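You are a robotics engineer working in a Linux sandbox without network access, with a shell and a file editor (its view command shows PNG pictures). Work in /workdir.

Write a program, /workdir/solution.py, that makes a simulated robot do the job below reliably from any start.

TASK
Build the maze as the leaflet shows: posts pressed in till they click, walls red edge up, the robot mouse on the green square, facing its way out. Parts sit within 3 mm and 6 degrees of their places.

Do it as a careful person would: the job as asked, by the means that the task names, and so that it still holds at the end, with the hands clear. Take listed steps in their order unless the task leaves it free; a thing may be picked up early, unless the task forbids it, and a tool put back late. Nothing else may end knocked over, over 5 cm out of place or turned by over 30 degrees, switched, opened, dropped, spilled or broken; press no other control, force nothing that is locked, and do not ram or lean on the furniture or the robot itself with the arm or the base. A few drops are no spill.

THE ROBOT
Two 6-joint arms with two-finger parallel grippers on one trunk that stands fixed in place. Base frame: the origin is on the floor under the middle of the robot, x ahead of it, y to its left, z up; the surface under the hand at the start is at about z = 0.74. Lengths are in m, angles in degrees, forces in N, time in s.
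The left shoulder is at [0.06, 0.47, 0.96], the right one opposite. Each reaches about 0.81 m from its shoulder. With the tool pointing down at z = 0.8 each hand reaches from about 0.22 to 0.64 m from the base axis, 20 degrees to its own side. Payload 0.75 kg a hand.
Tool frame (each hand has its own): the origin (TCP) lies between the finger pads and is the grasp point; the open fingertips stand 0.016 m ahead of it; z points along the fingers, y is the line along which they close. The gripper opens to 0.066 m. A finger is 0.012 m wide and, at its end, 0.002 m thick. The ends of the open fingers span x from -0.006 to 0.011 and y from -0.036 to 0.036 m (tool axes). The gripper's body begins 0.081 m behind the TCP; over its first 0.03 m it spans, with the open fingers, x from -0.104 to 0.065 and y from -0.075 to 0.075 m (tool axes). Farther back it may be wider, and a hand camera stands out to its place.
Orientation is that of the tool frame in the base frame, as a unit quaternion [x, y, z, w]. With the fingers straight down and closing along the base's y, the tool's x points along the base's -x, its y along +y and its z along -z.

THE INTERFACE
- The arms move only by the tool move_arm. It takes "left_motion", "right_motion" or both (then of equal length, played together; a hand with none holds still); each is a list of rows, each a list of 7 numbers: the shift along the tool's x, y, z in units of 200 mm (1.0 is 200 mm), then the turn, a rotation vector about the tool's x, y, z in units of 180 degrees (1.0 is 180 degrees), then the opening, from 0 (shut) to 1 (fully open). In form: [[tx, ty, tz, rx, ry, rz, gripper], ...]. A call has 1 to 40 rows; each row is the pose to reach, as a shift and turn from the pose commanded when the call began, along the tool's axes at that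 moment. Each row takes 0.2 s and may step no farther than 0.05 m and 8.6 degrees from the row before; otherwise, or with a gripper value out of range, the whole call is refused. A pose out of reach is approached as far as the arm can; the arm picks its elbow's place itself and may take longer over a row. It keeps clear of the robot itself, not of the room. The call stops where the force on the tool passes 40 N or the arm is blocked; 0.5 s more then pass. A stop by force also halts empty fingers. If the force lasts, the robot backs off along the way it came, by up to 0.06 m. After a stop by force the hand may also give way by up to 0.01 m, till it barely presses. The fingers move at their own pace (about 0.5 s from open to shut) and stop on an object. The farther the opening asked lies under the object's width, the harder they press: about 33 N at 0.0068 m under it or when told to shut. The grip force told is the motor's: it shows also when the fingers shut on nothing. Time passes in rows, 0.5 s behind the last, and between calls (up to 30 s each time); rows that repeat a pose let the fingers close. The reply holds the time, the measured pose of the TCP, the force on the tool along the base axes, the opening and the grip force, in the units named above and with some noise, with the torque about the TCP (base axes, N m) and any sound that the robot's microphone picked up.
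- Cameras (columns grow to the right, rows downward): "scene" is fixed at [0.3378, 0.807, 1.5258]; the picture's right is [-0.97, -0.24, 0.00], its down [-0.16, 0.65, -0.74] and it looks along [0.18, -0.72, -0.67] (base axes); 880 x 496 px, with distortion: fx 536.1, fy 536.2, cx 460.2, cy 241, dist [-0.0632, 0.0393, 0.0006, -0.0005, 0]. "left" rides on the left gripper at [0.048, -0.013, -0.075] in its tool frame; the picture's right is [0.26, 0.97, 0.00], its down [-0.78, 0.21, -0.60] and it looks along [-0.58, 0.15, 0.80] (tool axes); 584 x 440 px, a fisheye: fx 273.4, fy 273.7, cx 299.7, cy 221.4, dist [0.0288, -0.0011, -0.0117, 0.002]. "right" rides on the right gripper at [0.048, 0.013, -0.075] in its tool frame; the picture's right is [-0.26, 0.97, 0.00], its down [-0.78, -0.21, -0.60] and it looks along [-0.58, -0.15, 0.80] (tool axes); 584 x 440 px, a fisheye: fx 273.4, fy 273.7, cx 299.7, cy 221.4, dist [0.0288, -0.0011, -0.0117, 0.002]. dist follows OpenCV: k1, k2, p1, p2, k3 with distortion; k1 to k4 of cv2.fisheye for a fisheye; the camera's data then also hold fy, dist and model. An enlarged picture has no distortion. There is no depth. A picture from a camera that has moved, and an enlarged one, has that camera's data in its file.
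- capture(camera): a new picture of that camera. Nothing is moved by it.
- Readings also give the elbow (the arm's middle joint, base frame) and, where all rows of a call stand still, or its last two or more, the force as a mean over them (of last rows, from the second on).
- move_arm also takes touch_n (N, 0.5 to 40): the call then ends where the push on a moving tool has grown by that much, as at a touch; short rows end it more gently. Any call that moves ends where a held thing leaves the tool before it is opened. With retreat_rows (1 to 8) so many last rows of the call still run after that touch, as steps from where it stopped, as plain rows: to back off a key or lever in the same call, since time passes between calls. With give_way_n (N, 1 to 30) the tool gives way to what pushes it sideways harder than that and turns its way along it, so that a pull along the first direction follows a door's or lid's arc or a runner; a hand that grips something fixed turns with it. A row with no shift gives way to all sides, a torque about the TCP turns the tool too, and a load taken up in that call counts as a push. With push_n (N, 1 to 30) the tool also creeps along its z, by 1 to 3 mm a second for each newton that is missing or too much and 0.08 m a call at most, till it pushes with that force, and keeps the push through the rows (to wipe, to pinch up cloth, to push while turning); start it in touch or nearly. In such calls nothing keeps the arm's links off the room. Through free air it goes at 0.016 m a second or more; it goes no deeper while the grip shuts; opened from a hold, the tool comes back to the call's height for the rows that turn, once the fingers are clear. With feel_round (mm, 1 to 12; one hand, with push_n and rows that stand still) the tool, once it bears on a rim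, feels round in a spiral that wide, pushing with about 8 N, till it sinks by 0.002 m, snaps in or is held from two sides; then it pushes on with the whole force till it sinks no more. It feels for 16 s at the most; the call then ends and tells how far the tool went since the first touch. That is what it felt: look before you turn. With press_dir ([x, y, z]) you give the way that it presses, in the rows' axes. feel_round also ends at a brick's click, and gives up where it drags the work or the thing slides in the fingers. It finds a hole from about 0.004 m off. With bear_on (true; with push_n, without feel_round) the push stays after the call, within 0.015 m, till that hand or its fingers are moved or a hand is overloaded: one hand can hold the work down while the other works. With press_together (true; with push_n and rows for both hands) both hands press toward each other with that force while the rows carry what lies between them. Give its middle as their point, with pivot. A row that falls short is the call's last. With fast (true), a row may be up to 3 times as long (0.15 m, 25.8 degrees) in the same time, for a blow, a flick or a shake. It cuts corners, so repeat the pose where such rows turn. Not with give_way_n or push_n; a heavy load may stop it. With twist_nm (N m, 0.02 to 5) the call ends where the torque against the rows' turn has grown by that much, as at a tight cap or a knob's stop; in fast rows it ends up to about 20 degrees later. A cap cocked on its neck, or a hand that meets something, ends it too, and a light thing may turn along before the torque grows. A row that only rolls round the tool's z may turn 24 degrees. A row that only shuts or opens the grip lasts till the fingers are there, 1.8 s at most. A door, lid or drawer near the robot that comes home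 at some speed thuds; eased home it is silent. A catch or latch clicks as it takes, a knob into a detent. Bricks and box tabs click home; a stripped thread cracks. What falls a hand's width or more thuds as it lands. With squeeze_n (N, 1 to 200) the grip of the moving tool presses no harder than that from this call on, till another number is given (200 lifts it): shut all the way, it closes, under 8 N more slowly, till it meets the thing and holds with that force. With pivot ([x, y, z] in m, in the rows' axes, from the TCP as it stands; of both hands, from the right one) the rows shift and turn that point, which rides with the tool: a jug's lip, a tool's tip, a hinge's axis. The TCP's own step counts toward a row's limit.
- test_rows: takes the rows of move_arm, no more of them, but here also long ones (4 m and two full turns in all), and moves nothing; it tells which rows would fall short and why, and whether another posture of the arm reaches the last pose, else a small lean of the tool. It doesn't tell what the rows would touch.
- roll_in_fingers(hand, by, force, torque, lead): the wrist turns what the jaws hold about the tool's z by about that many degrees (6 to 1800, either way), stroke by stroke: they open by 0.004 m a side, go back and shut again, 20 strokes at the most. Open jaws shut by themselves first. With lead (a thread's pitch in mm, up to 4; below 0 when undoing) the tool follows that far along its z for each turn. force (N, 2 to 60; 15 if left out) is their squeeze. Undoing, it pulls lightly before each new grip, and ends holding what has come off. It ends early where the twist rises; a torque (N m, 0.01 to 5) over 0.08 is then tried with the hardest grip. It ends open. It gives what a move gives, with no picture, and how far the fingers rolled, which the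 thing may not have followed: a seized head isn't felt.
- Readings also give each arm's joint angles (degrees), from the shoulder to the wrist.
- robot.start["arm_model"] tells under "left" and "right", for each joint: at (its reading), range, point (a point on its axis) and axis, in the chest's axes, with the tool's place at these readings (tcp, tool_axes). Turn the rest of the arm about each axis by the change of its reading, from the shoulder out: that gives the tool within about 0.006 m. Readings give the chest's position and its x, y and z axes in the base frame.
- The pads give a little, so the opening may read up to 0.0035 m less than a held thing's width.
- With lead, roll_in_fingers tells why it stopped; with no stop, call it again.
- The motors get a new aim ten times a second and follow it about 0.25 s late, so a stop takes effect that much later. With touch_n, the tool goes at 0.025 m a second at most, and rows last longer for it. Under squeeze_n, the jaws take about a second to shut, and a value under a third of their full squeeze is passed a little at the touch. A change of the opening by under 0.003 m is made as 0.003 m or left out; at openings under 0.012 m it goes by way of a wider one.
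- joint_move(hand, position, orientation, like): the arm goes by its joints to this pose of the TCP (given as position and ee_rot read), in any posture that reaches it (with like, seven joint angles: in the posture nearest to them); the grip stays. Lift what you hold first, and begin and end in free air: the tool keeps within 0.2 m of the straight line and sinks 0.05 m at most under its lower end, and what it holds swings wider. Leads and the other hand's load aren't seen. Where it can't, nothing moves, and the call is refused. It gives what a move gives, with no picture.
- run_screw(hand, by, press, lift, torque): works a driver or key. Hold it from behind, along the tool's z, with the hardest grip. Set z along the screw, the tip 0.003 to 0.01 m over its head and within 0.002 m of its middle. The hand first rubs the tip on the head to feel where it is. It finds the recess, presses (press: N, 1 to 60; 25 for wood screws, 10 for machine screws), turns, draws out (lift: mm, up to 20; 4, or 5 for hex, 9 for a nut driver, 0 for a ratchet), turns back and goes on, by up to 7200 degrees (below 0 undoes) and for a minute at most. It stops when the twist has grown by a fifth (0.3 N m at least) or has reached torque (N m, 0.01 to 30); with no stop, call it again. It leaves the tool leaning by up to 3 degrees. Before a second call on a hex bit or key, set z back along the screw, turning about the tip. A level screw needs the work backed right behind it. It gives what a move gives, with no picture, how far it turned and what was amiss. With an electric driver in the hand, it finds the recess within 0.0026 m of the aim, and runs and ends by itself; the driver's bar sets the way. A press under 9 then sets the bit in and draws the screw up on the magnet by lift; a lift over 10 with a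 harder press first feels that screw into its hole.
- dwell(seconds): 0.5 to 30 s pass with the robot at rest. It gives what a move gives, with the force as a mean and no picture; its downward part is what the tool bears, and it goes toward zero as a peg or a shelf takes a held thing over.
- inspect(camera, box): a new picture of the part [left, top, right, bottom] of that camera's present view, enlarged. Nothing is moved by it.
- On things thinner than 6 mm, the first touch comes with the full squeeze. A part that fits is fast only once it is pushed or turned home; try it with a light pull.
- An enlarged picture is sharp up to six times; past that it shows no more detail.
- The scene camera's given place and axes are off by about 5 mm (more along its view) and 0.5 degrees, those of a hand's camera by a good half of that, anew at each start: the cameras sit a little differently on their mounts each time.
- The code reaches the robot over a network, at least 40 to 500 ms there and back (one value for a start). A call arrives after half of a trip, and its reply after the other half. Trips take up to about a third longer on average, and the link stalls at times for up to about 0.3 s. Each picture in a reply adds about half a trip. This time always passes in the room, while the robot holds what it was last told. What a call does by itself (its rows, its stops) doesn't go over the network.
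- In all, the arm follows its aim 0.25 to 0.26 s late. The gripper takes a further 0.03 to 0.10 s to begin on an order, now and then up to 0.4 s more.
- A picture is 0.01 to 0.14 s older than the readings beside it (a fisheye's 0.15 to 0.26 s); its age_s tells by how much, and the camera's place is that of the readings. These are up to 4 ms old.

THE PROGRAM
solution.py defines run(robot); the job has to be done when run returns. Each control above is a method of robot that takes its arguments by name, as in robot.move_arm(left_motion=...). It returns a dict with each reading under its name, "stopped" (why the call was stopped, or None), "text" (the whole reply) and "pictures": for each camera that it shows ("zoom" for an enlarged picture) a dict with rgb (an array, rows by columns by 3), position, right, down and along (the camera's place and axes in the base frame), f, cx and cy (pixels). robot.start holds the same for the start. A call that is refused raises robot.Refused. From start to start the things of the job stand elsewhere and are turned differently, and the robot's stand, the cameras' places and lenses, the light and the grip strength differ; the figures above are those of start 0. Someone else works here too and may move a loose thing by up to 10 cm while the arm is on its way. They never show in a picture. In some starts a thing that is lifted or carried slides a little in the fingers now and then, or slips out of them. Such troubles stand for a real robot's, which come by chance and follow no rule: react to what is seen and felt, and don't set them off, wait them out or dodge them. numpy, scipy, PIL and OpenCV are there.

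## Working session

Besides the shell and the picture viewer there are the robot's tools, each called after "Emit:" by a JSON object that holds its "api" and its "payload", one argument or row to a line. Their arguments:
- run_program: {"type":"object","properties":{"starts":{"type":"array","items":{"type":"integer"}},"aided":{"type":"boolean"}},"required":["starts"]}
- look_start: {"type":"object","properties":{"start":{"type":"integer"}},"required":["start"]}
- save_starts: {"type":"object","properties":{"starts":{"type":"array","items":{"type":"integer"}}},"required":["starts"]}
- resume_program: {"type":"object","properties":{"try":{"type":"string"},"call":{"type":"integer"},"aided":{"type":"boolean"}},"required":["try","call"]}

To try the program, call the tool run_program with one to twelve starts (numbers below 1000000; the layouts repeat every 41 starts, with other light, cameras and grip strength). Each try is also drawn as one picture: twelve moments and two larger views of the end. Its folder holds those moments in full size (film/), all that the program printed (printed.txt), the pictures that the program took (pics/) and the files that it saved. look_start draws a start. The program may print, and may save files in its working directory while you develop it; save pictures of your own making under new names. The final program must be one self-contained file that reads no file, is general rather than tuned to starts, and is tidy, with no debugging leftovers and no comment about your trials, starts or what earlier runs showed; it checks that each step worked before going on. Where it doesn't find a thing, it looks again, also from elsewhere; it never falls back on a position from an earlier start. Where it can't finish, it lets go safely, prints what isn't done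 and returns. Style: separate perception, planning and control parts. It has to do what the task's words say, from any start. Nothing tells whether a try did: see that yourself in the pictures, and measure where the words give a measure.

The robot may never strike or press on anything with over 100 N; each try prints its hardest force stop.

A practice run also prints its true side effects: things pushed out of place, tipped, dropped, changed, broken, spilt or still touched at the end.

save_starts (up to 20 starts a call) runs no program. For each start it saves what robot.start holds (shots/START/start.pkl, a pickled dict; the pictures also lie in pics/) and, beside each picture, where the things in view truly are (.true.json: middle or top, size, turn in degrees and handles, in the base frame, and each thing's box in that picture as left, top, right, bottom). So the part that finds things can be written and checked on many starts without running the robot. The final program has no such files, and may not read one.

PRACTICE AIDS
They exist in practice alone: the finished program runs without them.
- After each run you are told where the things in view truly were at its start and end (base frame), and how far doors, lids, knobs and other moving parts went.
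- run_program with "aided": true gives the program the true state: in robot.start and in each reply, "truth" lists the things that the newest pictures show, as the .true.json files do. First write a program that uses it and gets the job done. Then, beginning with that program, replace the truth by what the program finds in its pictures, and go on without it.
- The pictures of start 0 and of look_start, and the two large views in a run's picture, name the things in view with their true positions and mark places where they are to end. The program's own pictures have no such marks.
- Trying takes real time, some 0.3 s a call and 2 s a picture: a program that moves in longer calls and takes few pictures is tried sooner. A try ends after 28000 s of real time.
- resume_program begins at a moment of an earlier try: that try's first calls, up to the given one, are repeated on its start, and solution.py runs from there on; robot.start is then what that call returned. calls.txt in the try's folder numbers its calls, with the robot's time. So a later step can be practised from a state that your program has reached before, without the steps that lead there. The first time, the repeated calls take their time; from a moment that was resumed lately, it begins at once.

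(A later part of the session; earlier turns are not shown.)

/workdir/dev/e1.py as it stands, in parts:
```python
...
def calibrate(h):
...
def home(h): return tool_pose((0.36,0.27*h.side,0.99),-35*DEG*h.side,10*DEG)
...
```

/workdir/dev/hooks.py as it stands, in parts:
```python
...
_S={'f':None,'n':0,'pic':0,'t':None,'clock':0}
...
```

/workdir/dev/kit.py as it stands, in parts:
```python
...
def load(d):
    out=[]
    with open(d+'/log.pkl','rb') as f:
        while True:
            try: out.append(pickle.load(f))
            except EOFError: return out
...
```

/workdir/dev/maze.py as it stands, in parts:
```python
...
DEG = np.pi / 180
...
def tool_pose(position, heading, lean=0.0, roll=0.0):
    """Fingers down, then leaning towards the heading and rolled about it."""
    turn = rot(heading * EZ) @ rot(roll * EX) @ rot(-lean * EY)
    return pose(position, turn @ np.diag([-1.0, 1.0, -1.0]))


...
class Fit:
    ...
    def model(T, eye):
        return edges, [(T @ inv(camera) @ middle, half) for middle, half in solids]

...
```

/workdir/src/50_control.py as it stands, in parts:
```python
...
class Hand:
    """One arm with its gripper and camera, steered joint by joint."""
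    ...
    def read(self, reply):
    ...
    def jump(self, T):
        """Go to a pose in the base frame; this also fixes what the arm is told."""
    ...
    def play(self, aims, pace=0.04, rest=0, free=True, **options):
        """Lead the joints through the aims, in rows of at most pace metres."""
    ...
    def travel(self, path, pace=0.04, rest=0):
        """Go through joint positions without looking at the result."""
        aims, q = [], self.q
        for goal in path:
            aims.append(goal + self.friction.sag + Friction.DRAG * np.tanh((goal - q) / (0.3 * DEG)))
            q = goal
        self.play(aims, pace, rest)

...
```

```bash
cd /workdir; ls; ls src dev runs; wc -l src/*
```

```text
dev
pics
runs
shots
solution.py
src
start0
dev:
__pycache__
a2.py
a3.py
build.py
cal.pkl
e1.py
e2.py
eng.py
hooks.py
kit.py
leaf.py
maze.py
mont.py
sheet.py
t1.py
t2.py
t3.py
t4.py
t5.py
t6.py
t7.py

runs:
002_start1
003_start0
004_start1
004_start11
004_start12
004_start15
004_start16
004_start2
004_start5
004_start6
004_start7
004_start8
005_start0
006_start0
006_start2
007_start0
007_start2
008_start0
009_start0
010_start0
011_start0
012_start0
013_start0
014_start0
015_start0
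016_start0
017_start0
018_start3

src:
00_head.py
10_kit.py
20_vision.py
30_arm.py
50_control.py
   99 src/00_head.py
   86 src/10_kit.py
  192 src/20_vision.py
  120 src/30_arm.py
  153 src/50_control.py
  650 total
```

```bash
cd /workdir; cat src/00_head.py src/10_kit.py src/20_vision.py
```

```text
"""Build the practice maze: posts, walls, goal beacon and robot mouse.

All poses are 4 x 4 matrices in the board frame: its origin lies in the middle
of the maze floor, x points from the green square's row to the gold square's
row, y towards the green square's side and z up.  Lengths are in metres.
"""
import itertools

import cv2
import numpy as np
from scipy.spatial.transform import Rotation

MM = 1e-3
DEG = np.pi / 180
EX, EY, EZ = np.eye(3)


class Trouble(Exception):
    """A step did not work."""


# ----------------------------------------------------------------------------
# Geometry
# ----------------------------------------------------------------------------

def rot(vector):
    return cv2.Rodrigues(np.asarray(vector, float))[0]


def rotvec(matrix):
    return Rotation.from_matrix(matrix).as_rotvec()


def pose(position=(0, 0, 0), rotation=None):
    T = np.eye(4)
    T[:3, 3] = position
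    if rotation is not None:
        T[:3, :3] = rotation
    return T


def upright(position, yaw=0.0):
    return pose(position, rot(yaw * EZ))


def inv(T):
    return pose(-T[:3, :3].T @ T[:3, 3], T[:3, :3].T)


def apply(T, points):
    return np.asarray(points) @ T[:3, :3].T + T[:3, 3]


def exp6(x):
    return pose(x[:3], rot(x[3:]))


def log6(T):
    return np.r_[T[:3, 3], rotvec(T[:3, :3])]


def gap6(goal, T):
    """Shift and turn (about T's origin, in outer axes) that take T to goal."""
    return np.r_[goal[:3, 3] - T[:3, 3], rotvec(goal[:3, :3] @ T[:3, :3].T)]


def nudged(T, x):
    return pose(T[:3, 3] + x[:3], rot(x[3:]) @ T[:3, :3])


def raised(T, height):
    return pose(height * EZ) @ T


def unit(v):
    return v / (np.linalg.norm(v, axis=-1, keepdims=True) + 1e-12)


def yaw_of(T):
    return np.arctan2(T[1, 0], T[0, 0])


def tilt_of(T):
    return np.arccos(np.clip(T[2, 2], -1, 1))


def wrap(angle, period=2 * np.pi):
    return (angle + period / 2) % period - period / 2


def orthonormal(columns):
    u, _, v = np.linalg.svd(np.array(columns, float).T)
    return u @ v


def tool_pose(position, heading, lean=0.0, roll=0.0):
    """Fingers down, then leaning towards the heading and rolled about it."""
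    turn = rot(heading * EZ) @ rot(roll * EX) @ rot(-lean * EY)
    return pose(position, turn @ np.diag([-1.0, 1.0, -1.0]))


# ----------------------------------------------------------------------------
# The kit and its leaflet
# ----------------------------------------------------------------------------

PITCH = 90 * MM
HEIGHT = 40 * MM
TABLE = -12 * MM
PEG = 9 * MM

# Grid points are (column, row) as in the leaflet's view from above.
POST_HOLES = [(i, j) for i in (1, 2, 3) for j in (1, 2)]
GREEN_CELL = (0.5, 0.5)
GOLD_CELL = (2.5, 2.5)

RED, GREEN = (1, -1, 0), (-1, 1, 0)
WHITE, GOLD, BLUE = (0, 0.3, 0.7), (0.5, 0.5, -1), (-1, 0, 1)


def grid(column, row, z=0.0):
    return np.array([(row - 1.5) * PITCH, (2 - column) * PITCH, z])


def wall_place(a, b):
    return upright((grid(*a) + grid(*b)) / 2, 0 if a[0] == b[0] else 90 * DEG)


def line(a, b, inward, colour, count):
    """Edge samples, one a row: point, direction, way into the face, colour."""
    a, b = np.array(a, float), np.array(b, float)
    points = a + np.outer((np.arange(count) + 0.5) / count, b - a)
    return np.hstack([points, np.tile(np.r_[unit(b - a), inward, colour], (count, 1))])


def rectangle(centre, hx, hy, colour, nx, ny, side=1):
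    c, rows = np.array(centre, float), []
    for s in (-1, 1):
        rows.append(line(c + [-0.85 * hx, s * hy, 0], c + [0.85 * hx, s * hy, 0], -s * side * EY, colour, nx))
        rows.append(line(c + [s * hx, -0.85 * hy, 0], c + [s * hx, 0.85 * hy, 0], -s * side * EX, colour, ny))
    return np.vstack(rows)


def moved(T, edges):
    R = T[:3, :3].T
    return np.hstack([apply(T, edges[:, :3]), edges[:, 3:6] @ R, edges[:, 6:9] @ R, edges[:, 9:]])


def post_top(count):
    ribs = [rectangle((a * 5.1 * MM, b * 5.1 * MM, HEIGHT), 1.9 * MM, 1.9 * MM, RED, count, count)
            for a in (-1, 1) for b in (-1, 1)]
    return np.vstack(ribs + [rectangle((0, 0, HEIGHT), 3.3 * MM, 3.3 * MM, RED, count, count)])


def socket(centre):
    c = centre + 0.1 * MM * EZ
    return np.vstack([rectangle(c, 6.6 * MM, 6.6 * MM, WHITE, 4, 4),
                      rectangle(c, 3.6 * MM, 3.6 * MM, WHITE, 3, 3, side=-1)])


RIM_POSTS = [(i, j) for i in range(5) for j in range(4) if (i, j) not in POST_HOLES]
RIM_WALLS = ([((i, j), (i, j + 1)) for i in (0, 4) for j in range(3)]
             + [((i, j), (i + 1, j)) for j in (0, 3) for i in range(4)])


def board_edges():
    rows = [socket(grid(*hole)) for hole in POST_HOLES + [GOLD_CELL]]
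    rows += [moved(pose(grid(*point)), post_top(1)) for point in RIM_POSTS]
    for ends in RIM_WALLS:
        T = wall_place(*ends)
        rows.append(moved(T, rectangle((0, 0, HEIGHT), 40 * MM, 5.9 * MM, RED, 12, 0)))
        s = -np.sign(T[:3, 1] @ T[:3, 3])
        rows.append(moved(T, line((-34 * MM, s * 6 * MM, 0), (34 * MM, s * 6 * MM, 0), EZ, WHITE, 8)))
    for cell, colour in ((GREEN_CELL, GREEN), (GOLD_CELL, GOLD)):
        rows.append(rectangle(grid(*cell, 0.1 * MM), 33 * MM, 33 * MM, colour, 12, 12))
    return np.vstack(rows)


def box(T, half_x, half_y, bottom, top):
    """A solid as the pose of its middle and its half sizes."""
    return T @ pose((0, 0, (bottom + top) / 2)), np.array([half_x, half_y, (top - bottom) / 2])


BOARD_EDGES = board_edges()
RIM_SOLIDS = ([box(pose(grid(2, j)), 6 * MM, 2 * PITCH, 0, HEIGHT) for j in (0, 3)]
              + [box(pose(grid(i, 1.5)), 1.5 * PITCH, 6 * MM, 0, HEIGHT) for i in (0, 4)])


# ----------------------------------------------------------------------------
# Perception
# ----------------------------------------------------------------------------

class Lens:
    """Projection of a camera: pinhole, with radial distortion, or fisheye."""

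    def __init__(self, picture):
        self.focal = np.array([picture["f"], picture.get("fy", picture["f"])])
        self.centre = np.array([picture["cx"], picture["cy"]])
        self.model = picture.get("model")
        self.dist = picture.get("dist")

    def project(self, points):
        k = self.dist
        if self.model == "fisheye":
            r = np.hypot(points[:, 0], points[:, 1]) + 1e-12
            t = np.arctan2(r, points[:, 2])
            bent = t * np.polyval([k[3], k[2], k[1], k[0], 1], np.minimum(t * t, 2.0))
            return self.centre + self.focal * points[:, :2] * (bent / r)[:, None]
        xy = points[:, :2] / np.maximum(points[:, 2:], 1e-4)
        if self.model:
            xy = xy * np.polyval([k[4], k[1], k[0], 1], np.minimum((xy ** 2).sum(1), 1.5))[:, None]
        return self.centre + self.focal * xy


class View:
    """A picture together with the pose of the camera that took it."""

    def __init__(self, picture):
        self.lens = Lens(picture)
        self.image = picture["rgb"].astype(np.float32)
        axes = orthonormal([picture["right"], picture["down"], picture["along"]])
        self.told = pose(picture["position"], axes)
        self.pose = self.told
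        self.blinds = []

    def pixels(self, points):
        """Where the points lie in the picture, and whether they are in it."""
        local = apply(inv(self.pose), points)
        uv = self.lens.project(local)
        size = np.array(self.image.shape[1::-1])
        inside = (local[:, 2] > 0.01) & (uv > 3).all(1) & (uv < size - 4).all(1)
        if self.lens.model == "fisheye":
            inside &= np.linalg.norm(uv - self.lens.centre, axis=1) < 1.03 * self.lens.focal[0]
        return uv, inside

    def sample(self, uv):
        """Colours at a two-dimensional array of pixel positions."""
        uv = np.clip(uv, -10, 5000).astype(np.float32)
        return cv2.remap(self.image, uv[..., 0], uv[..., 1], cv2.INTER_LINEAR, borderMode=cv2.BORDER_REPLICATE)

    def plan(self, centre, half, step):
        """The picture laid on a level plane: colours, points and validity."""
        xs, ys = (np.arange(-h, h, step) for h in half)
        points = np.stack(np.meshgrid(xs, ys, [0.0], indexing="ij"), -1)[:, :, 0] + centre
        uv, inside = self.pixels(points.reshape(-1, 3))
        inside = inside.reshape(points.shape[:2])
        return self.sample(uv.reshape(*inside.shape, 2)) * inside[..., None], points, inside


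def colour_mask(rgb, colour):
    r, g, b = np.moveaxis(rgb, -1, 0)
    if colour == RED:
        return (r - g > 40) & (g < 0.62 * r) & (g - b < 0.45 * (r - g))
    if colour == GREEN:
        return (g - r > 20) & (r < 0.75 * g) & (g > b)
    if colour == BLUE:
        return (b - r > 35) & (r < 0.65 * b) & (b > g)
    return (g - b > 55) & (b < 0.6 * g) & (r > 0.9 * g) & (g > 0.62 * r)


def hidden(points, eye, solids):
    """Which points lie behind one of the solids, seen from the eye."""
    result = np.zeros(len(points), bool)
    for T, half in solids:
        p = apply(inv(T), points)
        d = apply(inv(T), eye) - p
        length = np.linalg.norm(d, axis=1)
        d = np.where(np.abs(d) < 1e-9, 1e-9, d) / length[:, None]
        a, b = (-half - p) / d, (half - p) / d
        enter, leave = np.minimum(a, b).max(1), np.maximum(a, b).min(1)
        result |= (leave > np.maximum(enter, 0) + 0.4 * MM) & (enter < length)
    return result


def find_edges(view, edges, solids, reach):
    """Search across each visible edge sample for the step of its colour.

    Returns the samples' indices, the places and normals of the steps found,
    and how many samples were in sight.
    """
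    uv, usable = view.pixels(edges[:, :3])
    index = np.flatnonzero(usable)
    index = index[~hidden(edges[index, :3], view.pose[:3, 3], list(solids) + view.blinds)]
    if not len(index):
        return index, np.zeros((0, 2)), np.zeros((0, 2)), 0
    e, uv = edges[index], uv[index]
    along = unit(view.pixels(e[:, :3] + 1e-4 * e[:, 3:6])[0] - uv)
    inward = view.pixels(e[:, :3] + 1e-4 * e[:, 6:9])[0] - uv
    normal = along[:, ::-1] * [-1, 1]
    normal *= np.sign((normal * inward).sum(1))[:, None]
    steps = np.arange(-reach - 3, reach + 4)
    across = uv[:, None] + steps[:, None] * normal[:, None]
    profile = sum(view.sample(across + s * along[:, None]) for s in (-1.2, 0, 1.2)) / 3
    profile = np.einsum("nkc,nc->nk", profile, e[:, 9:])
    slope = 0.7 * (profile[:, 3:-1] - profile[:, 1:-3]) + 0.3 * (profile[:, 4:] - profile[:, :-4])
    before, here, after = slope[:, :-2], slope[:, 1:-1], slope[:, 2:]
    steps = steps[3:-3]
    score = here * ((here >= before) & (here > after)) * (1 - 0.5 * (steps / reach) ** 2)
    n, j = np.arange(len(e)), score.argmax(1)
    a, b, c = before[n, j], here[n, j], after[n, j]
    found = (score[n, j] > 0) & (b > 14)
    offset = steps[j] + 0.5 * (a - c) / np.minimum(a - 2 * b + c, -1e-6)
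    return index[found], (uv + offset[:, None] * normal)[found], normal[found], len(e)


def edge_equations(view, points, places, normals, pivot):
    """Pixel misfits, and their change as the points shift and turn about pivot."""
    uv = view.pixels(points)[0]
    slope = np.stack([((view.pixels(points + 1e-5 * d)[0] - uv) * normals).sum(1) for d in np.eye(3)], 1) / 1e-5
    return ((uv - places) * normals).sum(1), np.hstack([slope, np.cross(points - pivot, slope)])


class Fit:
    """A pose from edges, with the number of samples that agree and were in sight."""

    def __init__(self, T, agree, seen, information):
        self.pose, self.agree, self.seen, self.information = T, agree, seen, information
        self.share = agree / max(seen, 1)


def fit_edges(views, start, model, spread, reaches):
    """Fit the pose of a thing to its edges in the views.

    model(T, eye) gives the thing's edges in its own frame and the solids that
    may hide them; spread is the doubt about start, as shift and turn.
    """
    T, prior = start, np.diag(1 / np.asarray(spread, float) ** 2)
    for reach in reaches:
        matches, seen = [], 0
        for view in views:
            edges, solids = model(T, view.pose[:3, 3])
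            index, places, normals, count = find_edges(view, moved(T, edges), solids, reach)
            matches.append((view, edges[index, :3], places, normals))
            seen += count
        for step in range(5):
            parts = [edge_equations(view, apply(T, points), places, normals, T[:3, 3])
                     for view, points, places, normals in matches]
            misfit, J = (np.concatenate(column) for column in zip(*parts))
            scale = max(0.9, 0.5 * reach * 0.8 ** step)
            weight = 1 / (scale ** 2 * (1 + (misfit / scale) ** 2) ** 2)
            information = J.T @ (J * weight[:, None])
            T = nudged(T, -np.linalg.solve(information + prior, J.T @ (weight * misfit) + prior @ gap6(T, start)))
    return Fit(T, int((np.abs(misfit) < 1.3).sum()), seen, information)


def register(views, solids, shift, turn, reaches):
    """Fit the pose of the camera that took the views to the board's edges."""
    camera = views[0].pose
    edges = moved(inv(camera), BOARD_EDGES)

    def model(T, eye):
        return edges, [(T @ inv(camera) @ middle, half) for middle, half in solids]

    fit = fit_edges(views, camera, model, [shift] * 3 + [turn] * 3, reaches)
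    fit.pose = camera @ inv(fit.pose) @ camera
    return fit


def guess_board(view, table_height):
    """Rough poses of the board in the view's frame, from its colours, best first."""
    step = 5 * MM
    centre = view.pose[:3, 3] * [1, 1, 0] + (table_height - TABLE) * EZ
    layers = []
    for colour, z, weight in ((RED, HEIGHT, 2.0), (GREEN, 0, 1.0), (GOLD, 0, 1.0)):
        rgb, points, _ = view.plan(centre + z * EZ, (0.8, 0.8), step)
        mask = cv2.GaussianBlur(colour_mask(rgb, colour).astype(np.float32), (0, 0), 2.0)
        layers.append((mask, BOARD_EDGES[(BOARD_EDGES[:, 9:] == colour).all(1), :3], weight))
    guesses, half = [], 50
    for yaw in np.arange(-180, 180, 5) * DEG:
        score = 0
        for mask, outline, weight in layers:
            template = np.zeros((2 * half + 1,) * 2, np.float32)
            cells = np.round(apply(upright((0, 0, 0), yaw), outline)[:, :2] / step).astype(int) + half
            np.add.at(template, tuple(cells.T), weight / len(cells))
            score = score + cv2.matchTemplate(mask, template, cv2.TM_CCORR)
        i, j = np.unravel_index(score.argmax(), score.shape)
        guesses.append((score[i, j], upright(points[i + half, j + half], yaw)))
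    return [T for _, T in sorted(guesses, key=lambda guess: -guess[0])[:3]]
```

```bash
cd /workdir; cat src/30_arm.py src/50_control.py
```

```text
# ----------------------------------------------------------------------------
# Arm model: kinematics, calibrated against the board
# ----------------------------------------------------------------------------

JOINTS = [0, 1, 3, 4, 5, 6]


class Chain:
    """Kinematics of one arm in the base frame, by its motors' readings."""

    def __init__(self, model, chest):
        self.rest = np.radians(model["at"])[JOINTS]
        self.points = apply(chest, np.array(model["point"])[JOINTS])
        self.axes = unit(np.array(model["axis"])[JOINTS] @ chest[:3, :3].T)
        self.tool = chest @ pose(model["tcp"], orthonormal(model["tool_axes"]))
        self.low, self.high = np.radians(model["range"])[JOINTS].T

    def forward(self, q):
        """The tool's pose and its Jacobian."""
        T, axes, points = np.eye(4), [], []
        for axis, point, angle in zip(self.axes, self.points, q - self.rest):
            axes.append(T[:3, :3] @ axis)
            points.append(apply(T, point))
            R = rot(axis * angle)
            T = T @ pose(point - R @ point, R)
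        T = T @ self.tool
        return T, np.vstack([np.cross(axes, T[:3, 3] - points).T, np.transpose(axes)])

    def angles(self, T, near, precision):
        """Joint angles from a pose reading and the coarser joint readings."""
        q, weight = near.copy(), 1 / np.r_[[0.12 * MM] * 3, [precision] * 3]
        for _ in range(2):
            F, J = self.forward(q)
            A = np.vstack([J * weight[:, None], np.eye(6) / (0.1 * DEG)])
            q += np.linalg.lstsq(A, np.r_[gap6(T, F) * weight, (near - q) / (0.1 * DEG)], rcond=None)[0]
        return q


class Calibration:
    """Where the tool and its camera truly are in the board frame.

    The unknowns are the joints' offsets, the camera's seat on the hand and
    the base's place in the board frame.
    """

    DOUBT = np.r_[np.array([1, 1, 1, 4, 4, 4]) * DEG, [4 * MM] * 3, [0.4 * DEG] * 3,
                  [50 * MM] * 3, 0.3 * DEG, 0.3 * DEG, 10 * DEG]
    PLAY = np.array([0.08, 0.04, 0.06, 0.1, 0.1, 0.1]) * DEG

    def __init__(self, chain, mount):
        self.chain, self.told_mount = chain, mount
        self.sightings = []
        self.restart(np.eye(4))

    def restart(self, base):
        self.first_base, self.values = base, np.zeros(18)
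        self.sightings.clear()
        self._unpack()

    def _unpack(self):
        self.offsets = self.values[:6]
        self.mount = self.told_mount @ exp6(self.values[6:12])
        self.base = exp6(self.values[12:]) @ self.first_base
        self.local = np.zeros(6)

    def forward(self, q):
        T, J = self.chain.forward(q + self.offsets + self.local)
        return self.base @ T, np.kron(np.eye(2), self.base[:3, :3]) @ J

    def tool(self, q):
        return self.forward(q)[0]

    def camera(self, q):
        return self.tool(q) @ self.mount

    def _camera_equations(self, q, fit):
        tool, J = self.forward(q)
        camera = tool @ self.mount
        lever = np.eye(6)
        lever[:3, 3:] = np.cross(np.eye(3), camera[:3, 3] - tool[:3, 3]).T
        about_origin = np.eye(6)
        about_origin[:3, 3:] = np.cross(np.eye(3), camera[:3, 3]).T
        joints = lever @ J
        noise = 4 * np.linalg.inv(fit.information + 1e-3 * np.eye(6)) + (joints * self.PLAY ** 2) @ joints.T
        slopes = np.hstack([joints, np.kron(np.eye(2), camera[:3, :3]), about_origin])
        return gap6(fit.pose, camera), slopes, np.linalg.inv(noise)

    def add(self, q, fit):
        """Take in a sighting of the board and solve for the unknowns anew."""
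        self.sightings.append((q, fit))
        for _ in range(4 if len(self.sightings) < 10 else 1):
            self._unpack()
            A, b = np.diag(1 / self.DOUBT ** 2), -self.values / self.DOUBT ** 2
            for sighting in self.sightings:
                gap, slopes, weight = self._camera_equations(*sighting)
                weight = weight / (1 + gap @ weight @ gap / 60) if len(self.sightings) > 4 else weight
                A, b = A + slopes.T @ weight @ slopes, b + slopes.T @ weight @ gap
            self.values = self.values + np.linalg.solve(A, b)
        self._unpack()
        gap, slopes, weight = self._camera_equations(q, fit)
        self.local = self.PLAY ** 2 * (slopes[:, :6].T @ weight @ gap)

    def solve(self, goal, q, low, high, lever=0.05):
        """Joint angles within bounds that come nearest to the goal, and the gap left."""
        weight = np.r_[1, 1, 1, [lever] * 3]
        q = np.clip(q, low, high)
        for _ in range(40):
            T, J = self.forward(q)
            gap = gap6(goal, T)
            J, free = J * weight[:, None], np.ones(6, bool)
            for _ in range(2):
                A = J * free
                step = np.linalg.solve(A.T @ A + 2e-6 * np.eye(6), A.T @ (gap * weight))
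                free &= ~(((q <= low) & (step < 0)) | ((q >= high) & (step > 0)))
            if np.abs(step).max() < 1e-5:
                break
            q = np.clip(q + step * min(1, 0.4 / np.abs(step).max()), low, high)
        return q, gap


# ----------------------------------------------------------------------------
# Control
# ----------------------------------------------------------------------------

FULL_OPENING = 66 * MM
CUBE = np.array(list(itertools.product(np.linspace(-1, 1, 17), repeat=3)))


class Friction:
    """A joint moves only once its aim leads it by its sag plus or minus its drag."""

    STIFFNESS = np.array([0.75, 2.06, 2.07, 0.17, 0.65, 0.18]) / DEG
    DRAG = np.array([0.29, 0.8, 0.42, 0.2, 0.18, 0.2]) * DEG
    BIAS = np.array([0, 0, 0.15, 0, 0, 0])

    def __init__(self):
        self.sag = np.array([0, -1.35, -0.8, 0, -0.15, 0]) * DEG
        self.count = 0

    def follow(self, q, aims):
        return np.clip(q, aims - self.sag - self.DRAG, aims - self.sag + self.DRAG)

    def learn(self, step, lead, torques, turned):
        """Update the sag from a free move; a turn of the tool calls for a fresh estimate."""
        strain = np.clip((torques - self.BIAS) / self.STIFFNESS, -1.1 * self.DRAG, 1.1 * self.DRAG)
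        if not turned:
            strain = np.where(np.abs(step) > 0.25 * DEG, np.sign(step) * self.DRAG, strain)
        self.count = 1 if turned else min(self.count + 1, 3)
        self.sag[1:] += (lead - strain - self.sag)[1:] / self.count


class Hand:
    """One arm with its gripper and camera, steered joint by joint."""

    def __init__(self, robot, name):
        start = robot.start
        self.robot, self.name = robot, name
        self.side = 1 if name == "left" else -1
        chest = pose(start["chest position"], orthonormal(start["chest axes"]))
        self.chain = Chain(start["arm_model"][name], chest)
        self.low = self.chain.low + np.array([5, 5, 20, 8, 113, 8]) * DEG
        self.high = self.chain.high - np.array([5, 1, 10, 8, 6, 8]) * DEG
        self.read(start)
        picture = start["pictures"][name]
        self.lens = Lens(picture)
        self.model = Calibration(self.chain, inv(self.told) @ View(picture).told)
        self.friction = Friction()
        self.opening = FULL_OPENING
        self.aim = self.q.copy()

    def read(self, reply):
        def value(key):
            return reply[f"{self.name}_{key}"]

        self.reply = reply
        self.told = pose(value("position"), Rotation.from_quat(value("ee_rot")).as_matrix())
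        self.q = self.chain.angles(self.told, np.radians(value("joint angles"))[JOINTS], 0.06 * DEG)
        self.width = value("grip_width")
        self.force = np.array(reply.get(f"{self.name}_mean force", value("force")))
        J = self.chain.forward(self.q)[1]
        wrist, G = -J[3:, 3:].T @ value("wrist_torque"), np.linalg.inv(J.T)[:3]
        self.torques = np.r_[-np.linalg.solve(G[:, :3], self.force + G[:, 3:] @ wrist), wrist]

    @property
    def tool(self):
        return self.model.tool(self.q)

    def solve(self, goal, near=None):
        return self.model.solve(goal, self.q if near is None else near, self.low, self.high)

    def jump(self, T):
        """Go to a pose in the base frame; this also fixes what the arm is told."""
        self.read(self.robot.joint_move(hand=self.name, position=T[:3, 3].tolist(),
                                        orientation=Rotation.from_matrix(T[:3, :3]).as_quat().tolist()))
        self.aim = self.q.copy()
        for _ in range(4):
            F, J = self.chain.forward(self.aim)
            self.aim += np.linalg.solve(J, gap6(T, F))

    def play(self, aims, pace=0.04, rest=0, free=True, **options):
        """Lead the joints through the aims, in rows of at most pace metres."""
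        steps, q = [], self.aim
        for aim in aims:
            aim = np.clip(aim, self.low - 6 * DEG, self.high + 0.9 * DEG)
            count = 1
            while True:
                path = np.linspace(q, aim, count + 1)
                poses = [self.chain.forward(p)[0] for p in path]
                gaps = np.array([gap6(a, b) for a, b in zip(poses, poses[1:])])
                excess = max(np.linalg.norm(gaps[:, :3], axis=1).max() / pace,
                             np.linalg.norm(gaps[:, 3:], axis=1).max() / min(8.3 * DEG, pace / 0.2))
                if excess <= 1:
                    break
                count = max(count + 1, int(count * excess))
            steps += list(path[1:])
            q = aim
        steps += steps[-1:] * rest
        for first in range(0, len(steps), 40):
            batch, before = steps[first:first + 40], self.q
            command = self.chain.forward(self.aim)[0]
            rows = [np.r_[log6(inv(command) @ self.chain.forward(aim)[0]) / np.repeat([0.2, np.pi], 3),
                          self.opening / FULL_OPENING].tolist() for aim in batch]
            reply = self.robot.move_arm(**{f"{self.name}_motion": rows}, **options)
            self.read(reply)
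            self.aim = batch[-1]
            if reply["stopped"] or "out of reach" in reply["text"]:
                raise Trouble(f"the {self.name} arm was held up: {reply['stopped']} {reply['text'][-500:]}")
            if free:
                self.friction.learn(self.q - before, self.aim - self.q, self.torques, np.abs(rows[-1][3:6]).max() > 1e-4)

    def travel(self, path, pace=0.04, rest=0):
        """Go through joint positions without looking at the result."""
        aims, q = [], self.q
        for goal in path:
            aims.append(goal + self.friction.sag + Friction.DRAG * np.tanh((goal - q) / (0.3 * DEG)))
            q = goal
        self.play(aims, pace, rest)

    def steer(self, point, goal, weights=(1, 1, 0.4), **options):
        """Shift the command, without turning it, so that a point on the tool comes to the goal."""
        T, J = self.model.forward(self.q)
        here = apply(T, point)
        effect = J[:3] + np.cross(J[3:].T, here - T[:3, 3]).T
        command, K = self.chain.forward(self.aim)
        linked = np.vstack([np.eye(3), -np.linalg.solve(K[3:, 3:], K[3:, :3])])
        best, span = np.zeros(3), 2.5 * DEG + 6 * np.linalg.norm(goal - here)
        for _ in range(4):
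            trials = best + span * CUBE
            moves = self.friction.follow(self.q, self.aim + trials @ linked.T) - self.q
            misses = (here + moves @ effect.T - goal) * weights
            best = trials[((misses ** 2).sum(1) + 1e-4 * (trials ** 2).sum(1)).argmin()]
            span /= 4
        aim = self.aim + linked @ best
        for _ in range(2):
            F, K = self.chain.forward(aim)
            aim[3:] += np.linalg.solve(K[3:, 3:], gap6(command, F)[3:])
        self.play([aim], **options)

    def grip(self, opening, **options):
        self.opening = opening
        self.play([self.aim], rest=1, free=False, **options)

    def picture(self, window=None):
        """A picture from this hand's camera, enlarged to the window if one is given."""
        if window is None:
            view = View(self.robot.capture(camera=self.name)["pictures"][self.name])
        else:
            view = View(self.robot.inspect(camera=self.name, box=[int(v) for v in window])["pictures"]["zoom"])
        self.q = self.chain.angles(view.told @ inv(self.model.told_mount), self.q, 0.03 * DEG)
        view.pose = self.model.camera(self.q)
        return view
```

```bash
cd /workdir; cat dev/build.py dev/hooks.py dev/e1.py dev/e2.py dev/sheet.py
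```

```text
import sys,glob,re
# build.py final | dev | testfile
src=''.join(open(f).read() for f in sorted(glob.glob('/workdir/src/[0-9]*.py')))
mode=sys.argv[1]
open('/workdir/dev/maze.py','w').write(src+'\n'+open('/workdir/dev/hooks.py').read())
if mode=='final':
    src=''.join(l for l in src.splitlines(True) if not l.rstrip().endswith('# dbg'))
else:
    src+='\n'+open('/workdir/dev/hooks.py').read()
    if mode!='dev': src+='\n'+open(mode).read()
    src+='\n_run=run\ndef run(robot):\n    _run(Log(robot))\n'
open('/workdir/solution.py','w').write(src)
import pickle, os, time
np.set_printoptions(suppress=True,precision=2,linewidth=200)
_S={'f':None,'n':0,'pic':0,'t':None,'clock':0}
def trace(*a):
    if _S['t'] is None: return
    print(f"[{_S['n']} p{_S['pic']}]",*[f'{x:.2f}' if isinstance(x,float) else x for x in a],file=_S['t'],flush=True)
def keep(name,obj):
    if _S['f']: pickle.dump(('keep',name,obj),_S['f']);_S['f'].flush()
def vdump(v):
    return dict(pic=v.pic,pose=v.pose,blinds=v.blinds)
_vi=View.__init__
def _vi2(s,p): _vi(s,p);s.pic=p.get('n')
View.__init__=_vi2
class Log:
    def __init__(s,robot):
        s.r=robot;s.start=robot.start;s.Refused=robot.Refused;_S['f']=open('log.pkl','wb');_S['t']=open('trace.txt','w');s.put('start',{},robot.start)
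    def put(s,name,kw,r):
        d=dict(r)
        for k,v in d.get('pictures',{}).items():
            if name!='start': _S['pic']+=1
            v['n']=_S['pic']
        if 'pictures' in d: d['pictures']={k:{a:b for a,b in v.items() if a!='rgb'} for k,v in d['pictures'].items()}
        pickle.dump((name,kw,d),_S['f']);_S['f'].flush()
        if 'truth' in r: s.truth=r['truth']
        if name!='start':
            ex=[l for l in r.get('text','').split('\n') if not l.startswith(('clock','left_','right_','chest','left joints','right joints')) and 'times; it has' not in l and l.strip()]
            if name in('capture',): ex=[]
            if ex or r.get('stopped'): trace('TEXT',name,r.get('stopped'),ex)
    def __getattr__(s,name):
        def f(**kw):
            r=getattr(s.r,name)(**kw);_S['n']+=1;s.put(name,kw,r);return r
        return f
def loadlog(d):
    out=[]
    with open(d+'/log.pkl','rb') as f:
        while True:
            try: out.append(pickle.load(f))
            except EOFError: return out
def picfiles(d):
    import glob
    return [None]+[f for f in sorted(glob.glob(d+'/pics/*.png'),key=lambda f:int(f.split('/')[-1].split('_')[0])) if not f.split('/')[-1].startswith('000_')]
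def loadview(d,n,T=None,blinds=()):
    import json
    f=picfiles(d)[n];p=json.load(open(f[:-4]+'.json'));p['rgb']=cv2.imread(f)[:,:,::-1].copy();p['n']=n;v=View(p)
    if T is not None: v.pose=T
    v.blinds=list(blinds)
    return v
WIDE=(150,30,450,330)
def calibrate(h):
    rng=np.random.default_rng(0)
    view=h.picture();h.model.restart(np.eye(4));view.pose=view.told
    best=None
    for B in guess_board(view,0.74):
        for k in range(4):
            view.pose=inv(B)@view.told
            if k: view.pose=nudged(view.pose,np.r_[rng.normal(size=3)*0.006,rng.normal(size=3)*0.02])
            f=register([view],RIM_SOLIDS,0.03,0.1,(16,16,10,6,3))
            trace('guess',log6(B),f.agree,f.seen)
            if best is None or f.agree>best.agree: best=f
    base=best.pose@inv(view.told);base=upright(base[:3,3],yaw_of(base))
    base[:3,3]+=best.pose[:3,3]-(base@view.told)[:3,3]
    h.model.restart(base);h.model.add(h.q,best)
    s=h.side
    for p,hd,ln in[((-.12,.12,.16),-40,10),((-.1,.1,.13),-5,20),((-.08,.1,.13),-80,25),((-.08,.05,.12),-85,50),((-.04,.04,.12),-40,50),((-.04,.1,.12),0,45),((-.12,.1,.11),-20,-10),((-.06,.14,.12),-110,10),((-.1,.05,.11),-45,25)]:
        q,gap=h.solve(tool_pose(np.array(p)*[1,s,1],s*hd*DEG,ln*DEG))
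        h.travel([q],rest=3)
        v=h.picture();p0=v.pose
        f=register([v],RIM_SOLIDS,0.02,0.1,(16,10,6,3));z=h.picture(WIDE);v.pose=z.pose=f.pose
        f=register([v,z],RIM_SOLIDS,0.02,0.1,(4,3))
        h.model.add(h.q,f)
        trace('cal',gap[:3]/MM,f.agree,f.seen,gap6(f.pose,p0)[:3]/MM,gap6(f.pose,p0)[3:]/DEG,h.model.local/DEG,(q-h.q)/DEG)
    m=h.model;trace('calib',m.offsets/DEG,m.values[6:9]/MM,m.values[9:12]/DEG,log6(inv(m.base))[:3]/MM,log6(inv(m.base))[3:]/DEG)
def home(h): return tool_pose((0.36,0.27*h.side,0.99),-35*DEG*h.side,10*DEG)
def run(robot):
    L,R=Hand(robot,'left'),Hand(robot,'right')
    for h in(R,L): h.jump(home(h))
    for h in(L,R):
        q0=h.q.copy()
        h.jump(tool_pose((0.42,0.14*h.side,0.97),-35*DEG*h.side,5*DEG));h.play([h.aim],rest=2)
        calibrate(h)
        for p,hd,ln in[((-.045,.09,.09),-45,20),((.045,0,.09),-45,45),((.045,.0,.085),-45,45),((.047,.002,.085),-45,45),((0.045,0.07,.09),-90,58)]:
            T=tool_pose(np.array(p)*[1,h.side,1],h.side*hd*DEG,ln*DEG);q,gap=h.solve(T);trace('goal',q/DEG,gap[:3]/MM,gap[3:]/DEG)
            if np.linalg.norm(gap6(T,h.tool)[:3])>0.01: h.travel([q])
            h.settle(h.model.tool(q),0.25*MM,10);trace('leads',h.leads[0]/DEG,h.leads[1]/DEG)
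        h.travel([q0])
def home(h): return tool_pose((0.36,0.27*h.side,0.99),-35*DEG*h.side,10*DEG)
def run(robot):
    L,R=Hand(robot,'left'),Hand(robot,'right')
    for h in(R,L): h.jump(home(h))
    h=L;h.model.restart(pose((-0.565,0,-0.752)))
    pt=np.array([0,0,0.02])
    for p,hd,ln in[((-.045,.09,.08),-45,5),((.045,0,.08),-45,42),((-.045,.0,.08),-45,25),((.045,.09,.08),-45,25),((-.045,.135,.08),-90,25),((-.09,.09,.08),0,5),((.045,0,.08),-45,42),((-.045,.09,.08),-45,5)]:
        T=tool_pose(np.array(p)*[1,h.side,1],h.side*hd*DEG,ln*DEG);q,gap=h.solve(T);trace('goal',q/DEG,gap[:3]/MM,gap[3:]/DEG)
        T=h.model.tool(q);goal=apply(T,pt)
        h.travel([h.solve(raised(T,0.05),q)[0],h.solve(raised(T,0.015),q)[0]])
        for z in(15,11,8,5,2.5,2.5,-1,-4):
            if z<15: h.steer(pt,goal+z*MM*EZ)
            trace(z,(apply(h.tool,pt)-goal-z*MM*EZ)/MM,gap6(T,h.tool)[3:]/DEG,'state',(h.aim-h.q-h.friction.sag)/Friction.DRAG,h.torques)
        trace('fr',h.friction.sag/DEG)
import sys,cv2,numpy as np,glob
# sheet.py dir cols size n1 n2 ...
d=sys.argv[1];cols=int(sys.argv[2]);S=int(sys.argv[3]);ims=[]
for n in sys.argv[4:]:
    for f in sorted(glob.glob(f'{d}/pics/{int(n):03d}_*.png') if n.isdigit() else glob.glob(f'{d}/{n}')):
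        im=cv2.imread(f);k=S/im.shape[1];im=cv2.resize(im,None,fx=k,fy=k,interpolation=cv2.INTER_AREA)
        cv2.putText(im,f.split('/')[-1][:-4],(3,14),0,0.5,(0,255,255),1);ims.append(im)
H=max(i.shape[0] for i in ims);ims=[np.pad(i,((0,H-i.shape[0]),(0,S-i.shape[1]),(0,0))) for i in ims]
while len(ims)%cols: ims.append(ims[0]*0)
cv2.imwrite('/workdir/pics/sheet.png',np.vstack([np.hstack(ims[j:j+cols]) for j in range(0,len(ims),cols)]))
```

View /workdir/start0/pics/000_scene.png

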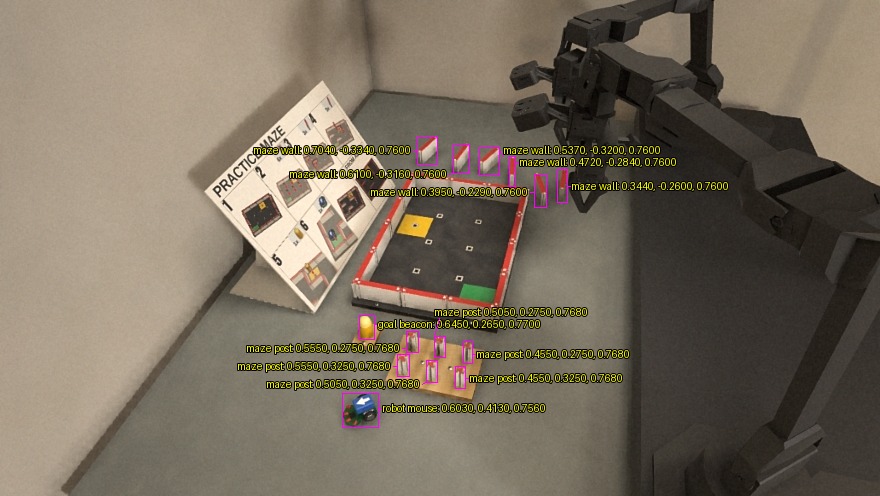

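View /workdir/start0/pics/000_left.png

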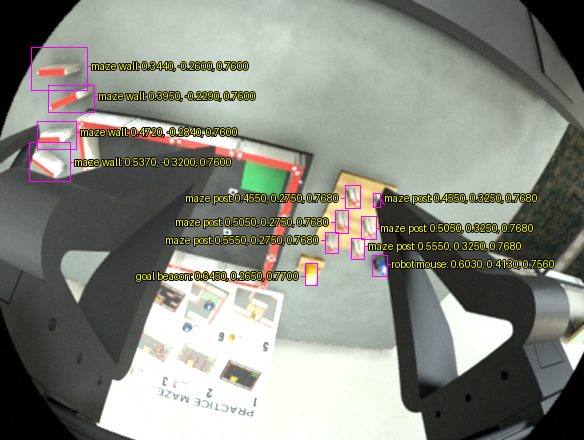

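```bash
cd /workdir; cat >> dev/hooks.py <<'EOF'
def stash(name,hands,extra=None):
    out={}
    for h in hands:
        d={k:v for k,v in h.__dict__.items() if k not in('robot','reply','chain','model','friction','lens')}
        m=dict(h.model.__dict__);m.pop('chain');m['sightings']=[(q,f.__dict__) for q,f in m['sightings']]
        out[h.name]=(d,h.chain.__dict__,m,h.friction.__dict__,h.lens.__dict__)
    pickle.dump((out,extra),open(f'/workdir/dev/state_{name}.pkl','wb'));print('stash',name,'at call',_S['n'])
def unstash(name,robot):
    out,extra=pickle.load(open(f'/workdir/dev/state_{name}.pkl','rb'));hs=[]
    def mk(c,d): o=c.__new__(c);o.__dict__.update(d);return o
    for n in('left','right'):
        d,c,m,f,l=out[n];h=mk(Hand,d);h.robot=robot;h.chain=mk(Chain,c);h.friction=mk(Friction,f);h.lens=mk(Lens,l)
        h.model=mk(Calibration,m);h.model.chain=h.chain;h.model.sightings=[(q,mk(Fit,f)) for q,f in m['sightings']];hs.append(h)
    return hs[0],hs[1],extra
EOF
python3 - <<'EOF'
s=open('/workdir/dev/e1.py').read()
s=s[:s.index('def run(robot)')]
open('/workdir/dev/common.py','w').write(s)
EOF
cat dev/common.py > dev/e3.py; cat >> dev/e3.py <<'EOF'
def run(robot):
    L,R=Hand(robot,'left'),Hand(robot,'right')
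    for h in(R,L): h.jump(home(h))
    for h in(L,R):
        q0=h.q.copy()
        h.jump(tool_pose((0.42,0.14*h.side,0.97),-35*DEG*h.side,5*DEG));h.play([h.aim],rest=2)
        calibrate(h)
        h.travel([q0],rest=2)
    stash('cal0',(L,R),robot.start['truth'])
EOF
python3 dev/build.py dev/e3.py
```

```text
(no output)
```

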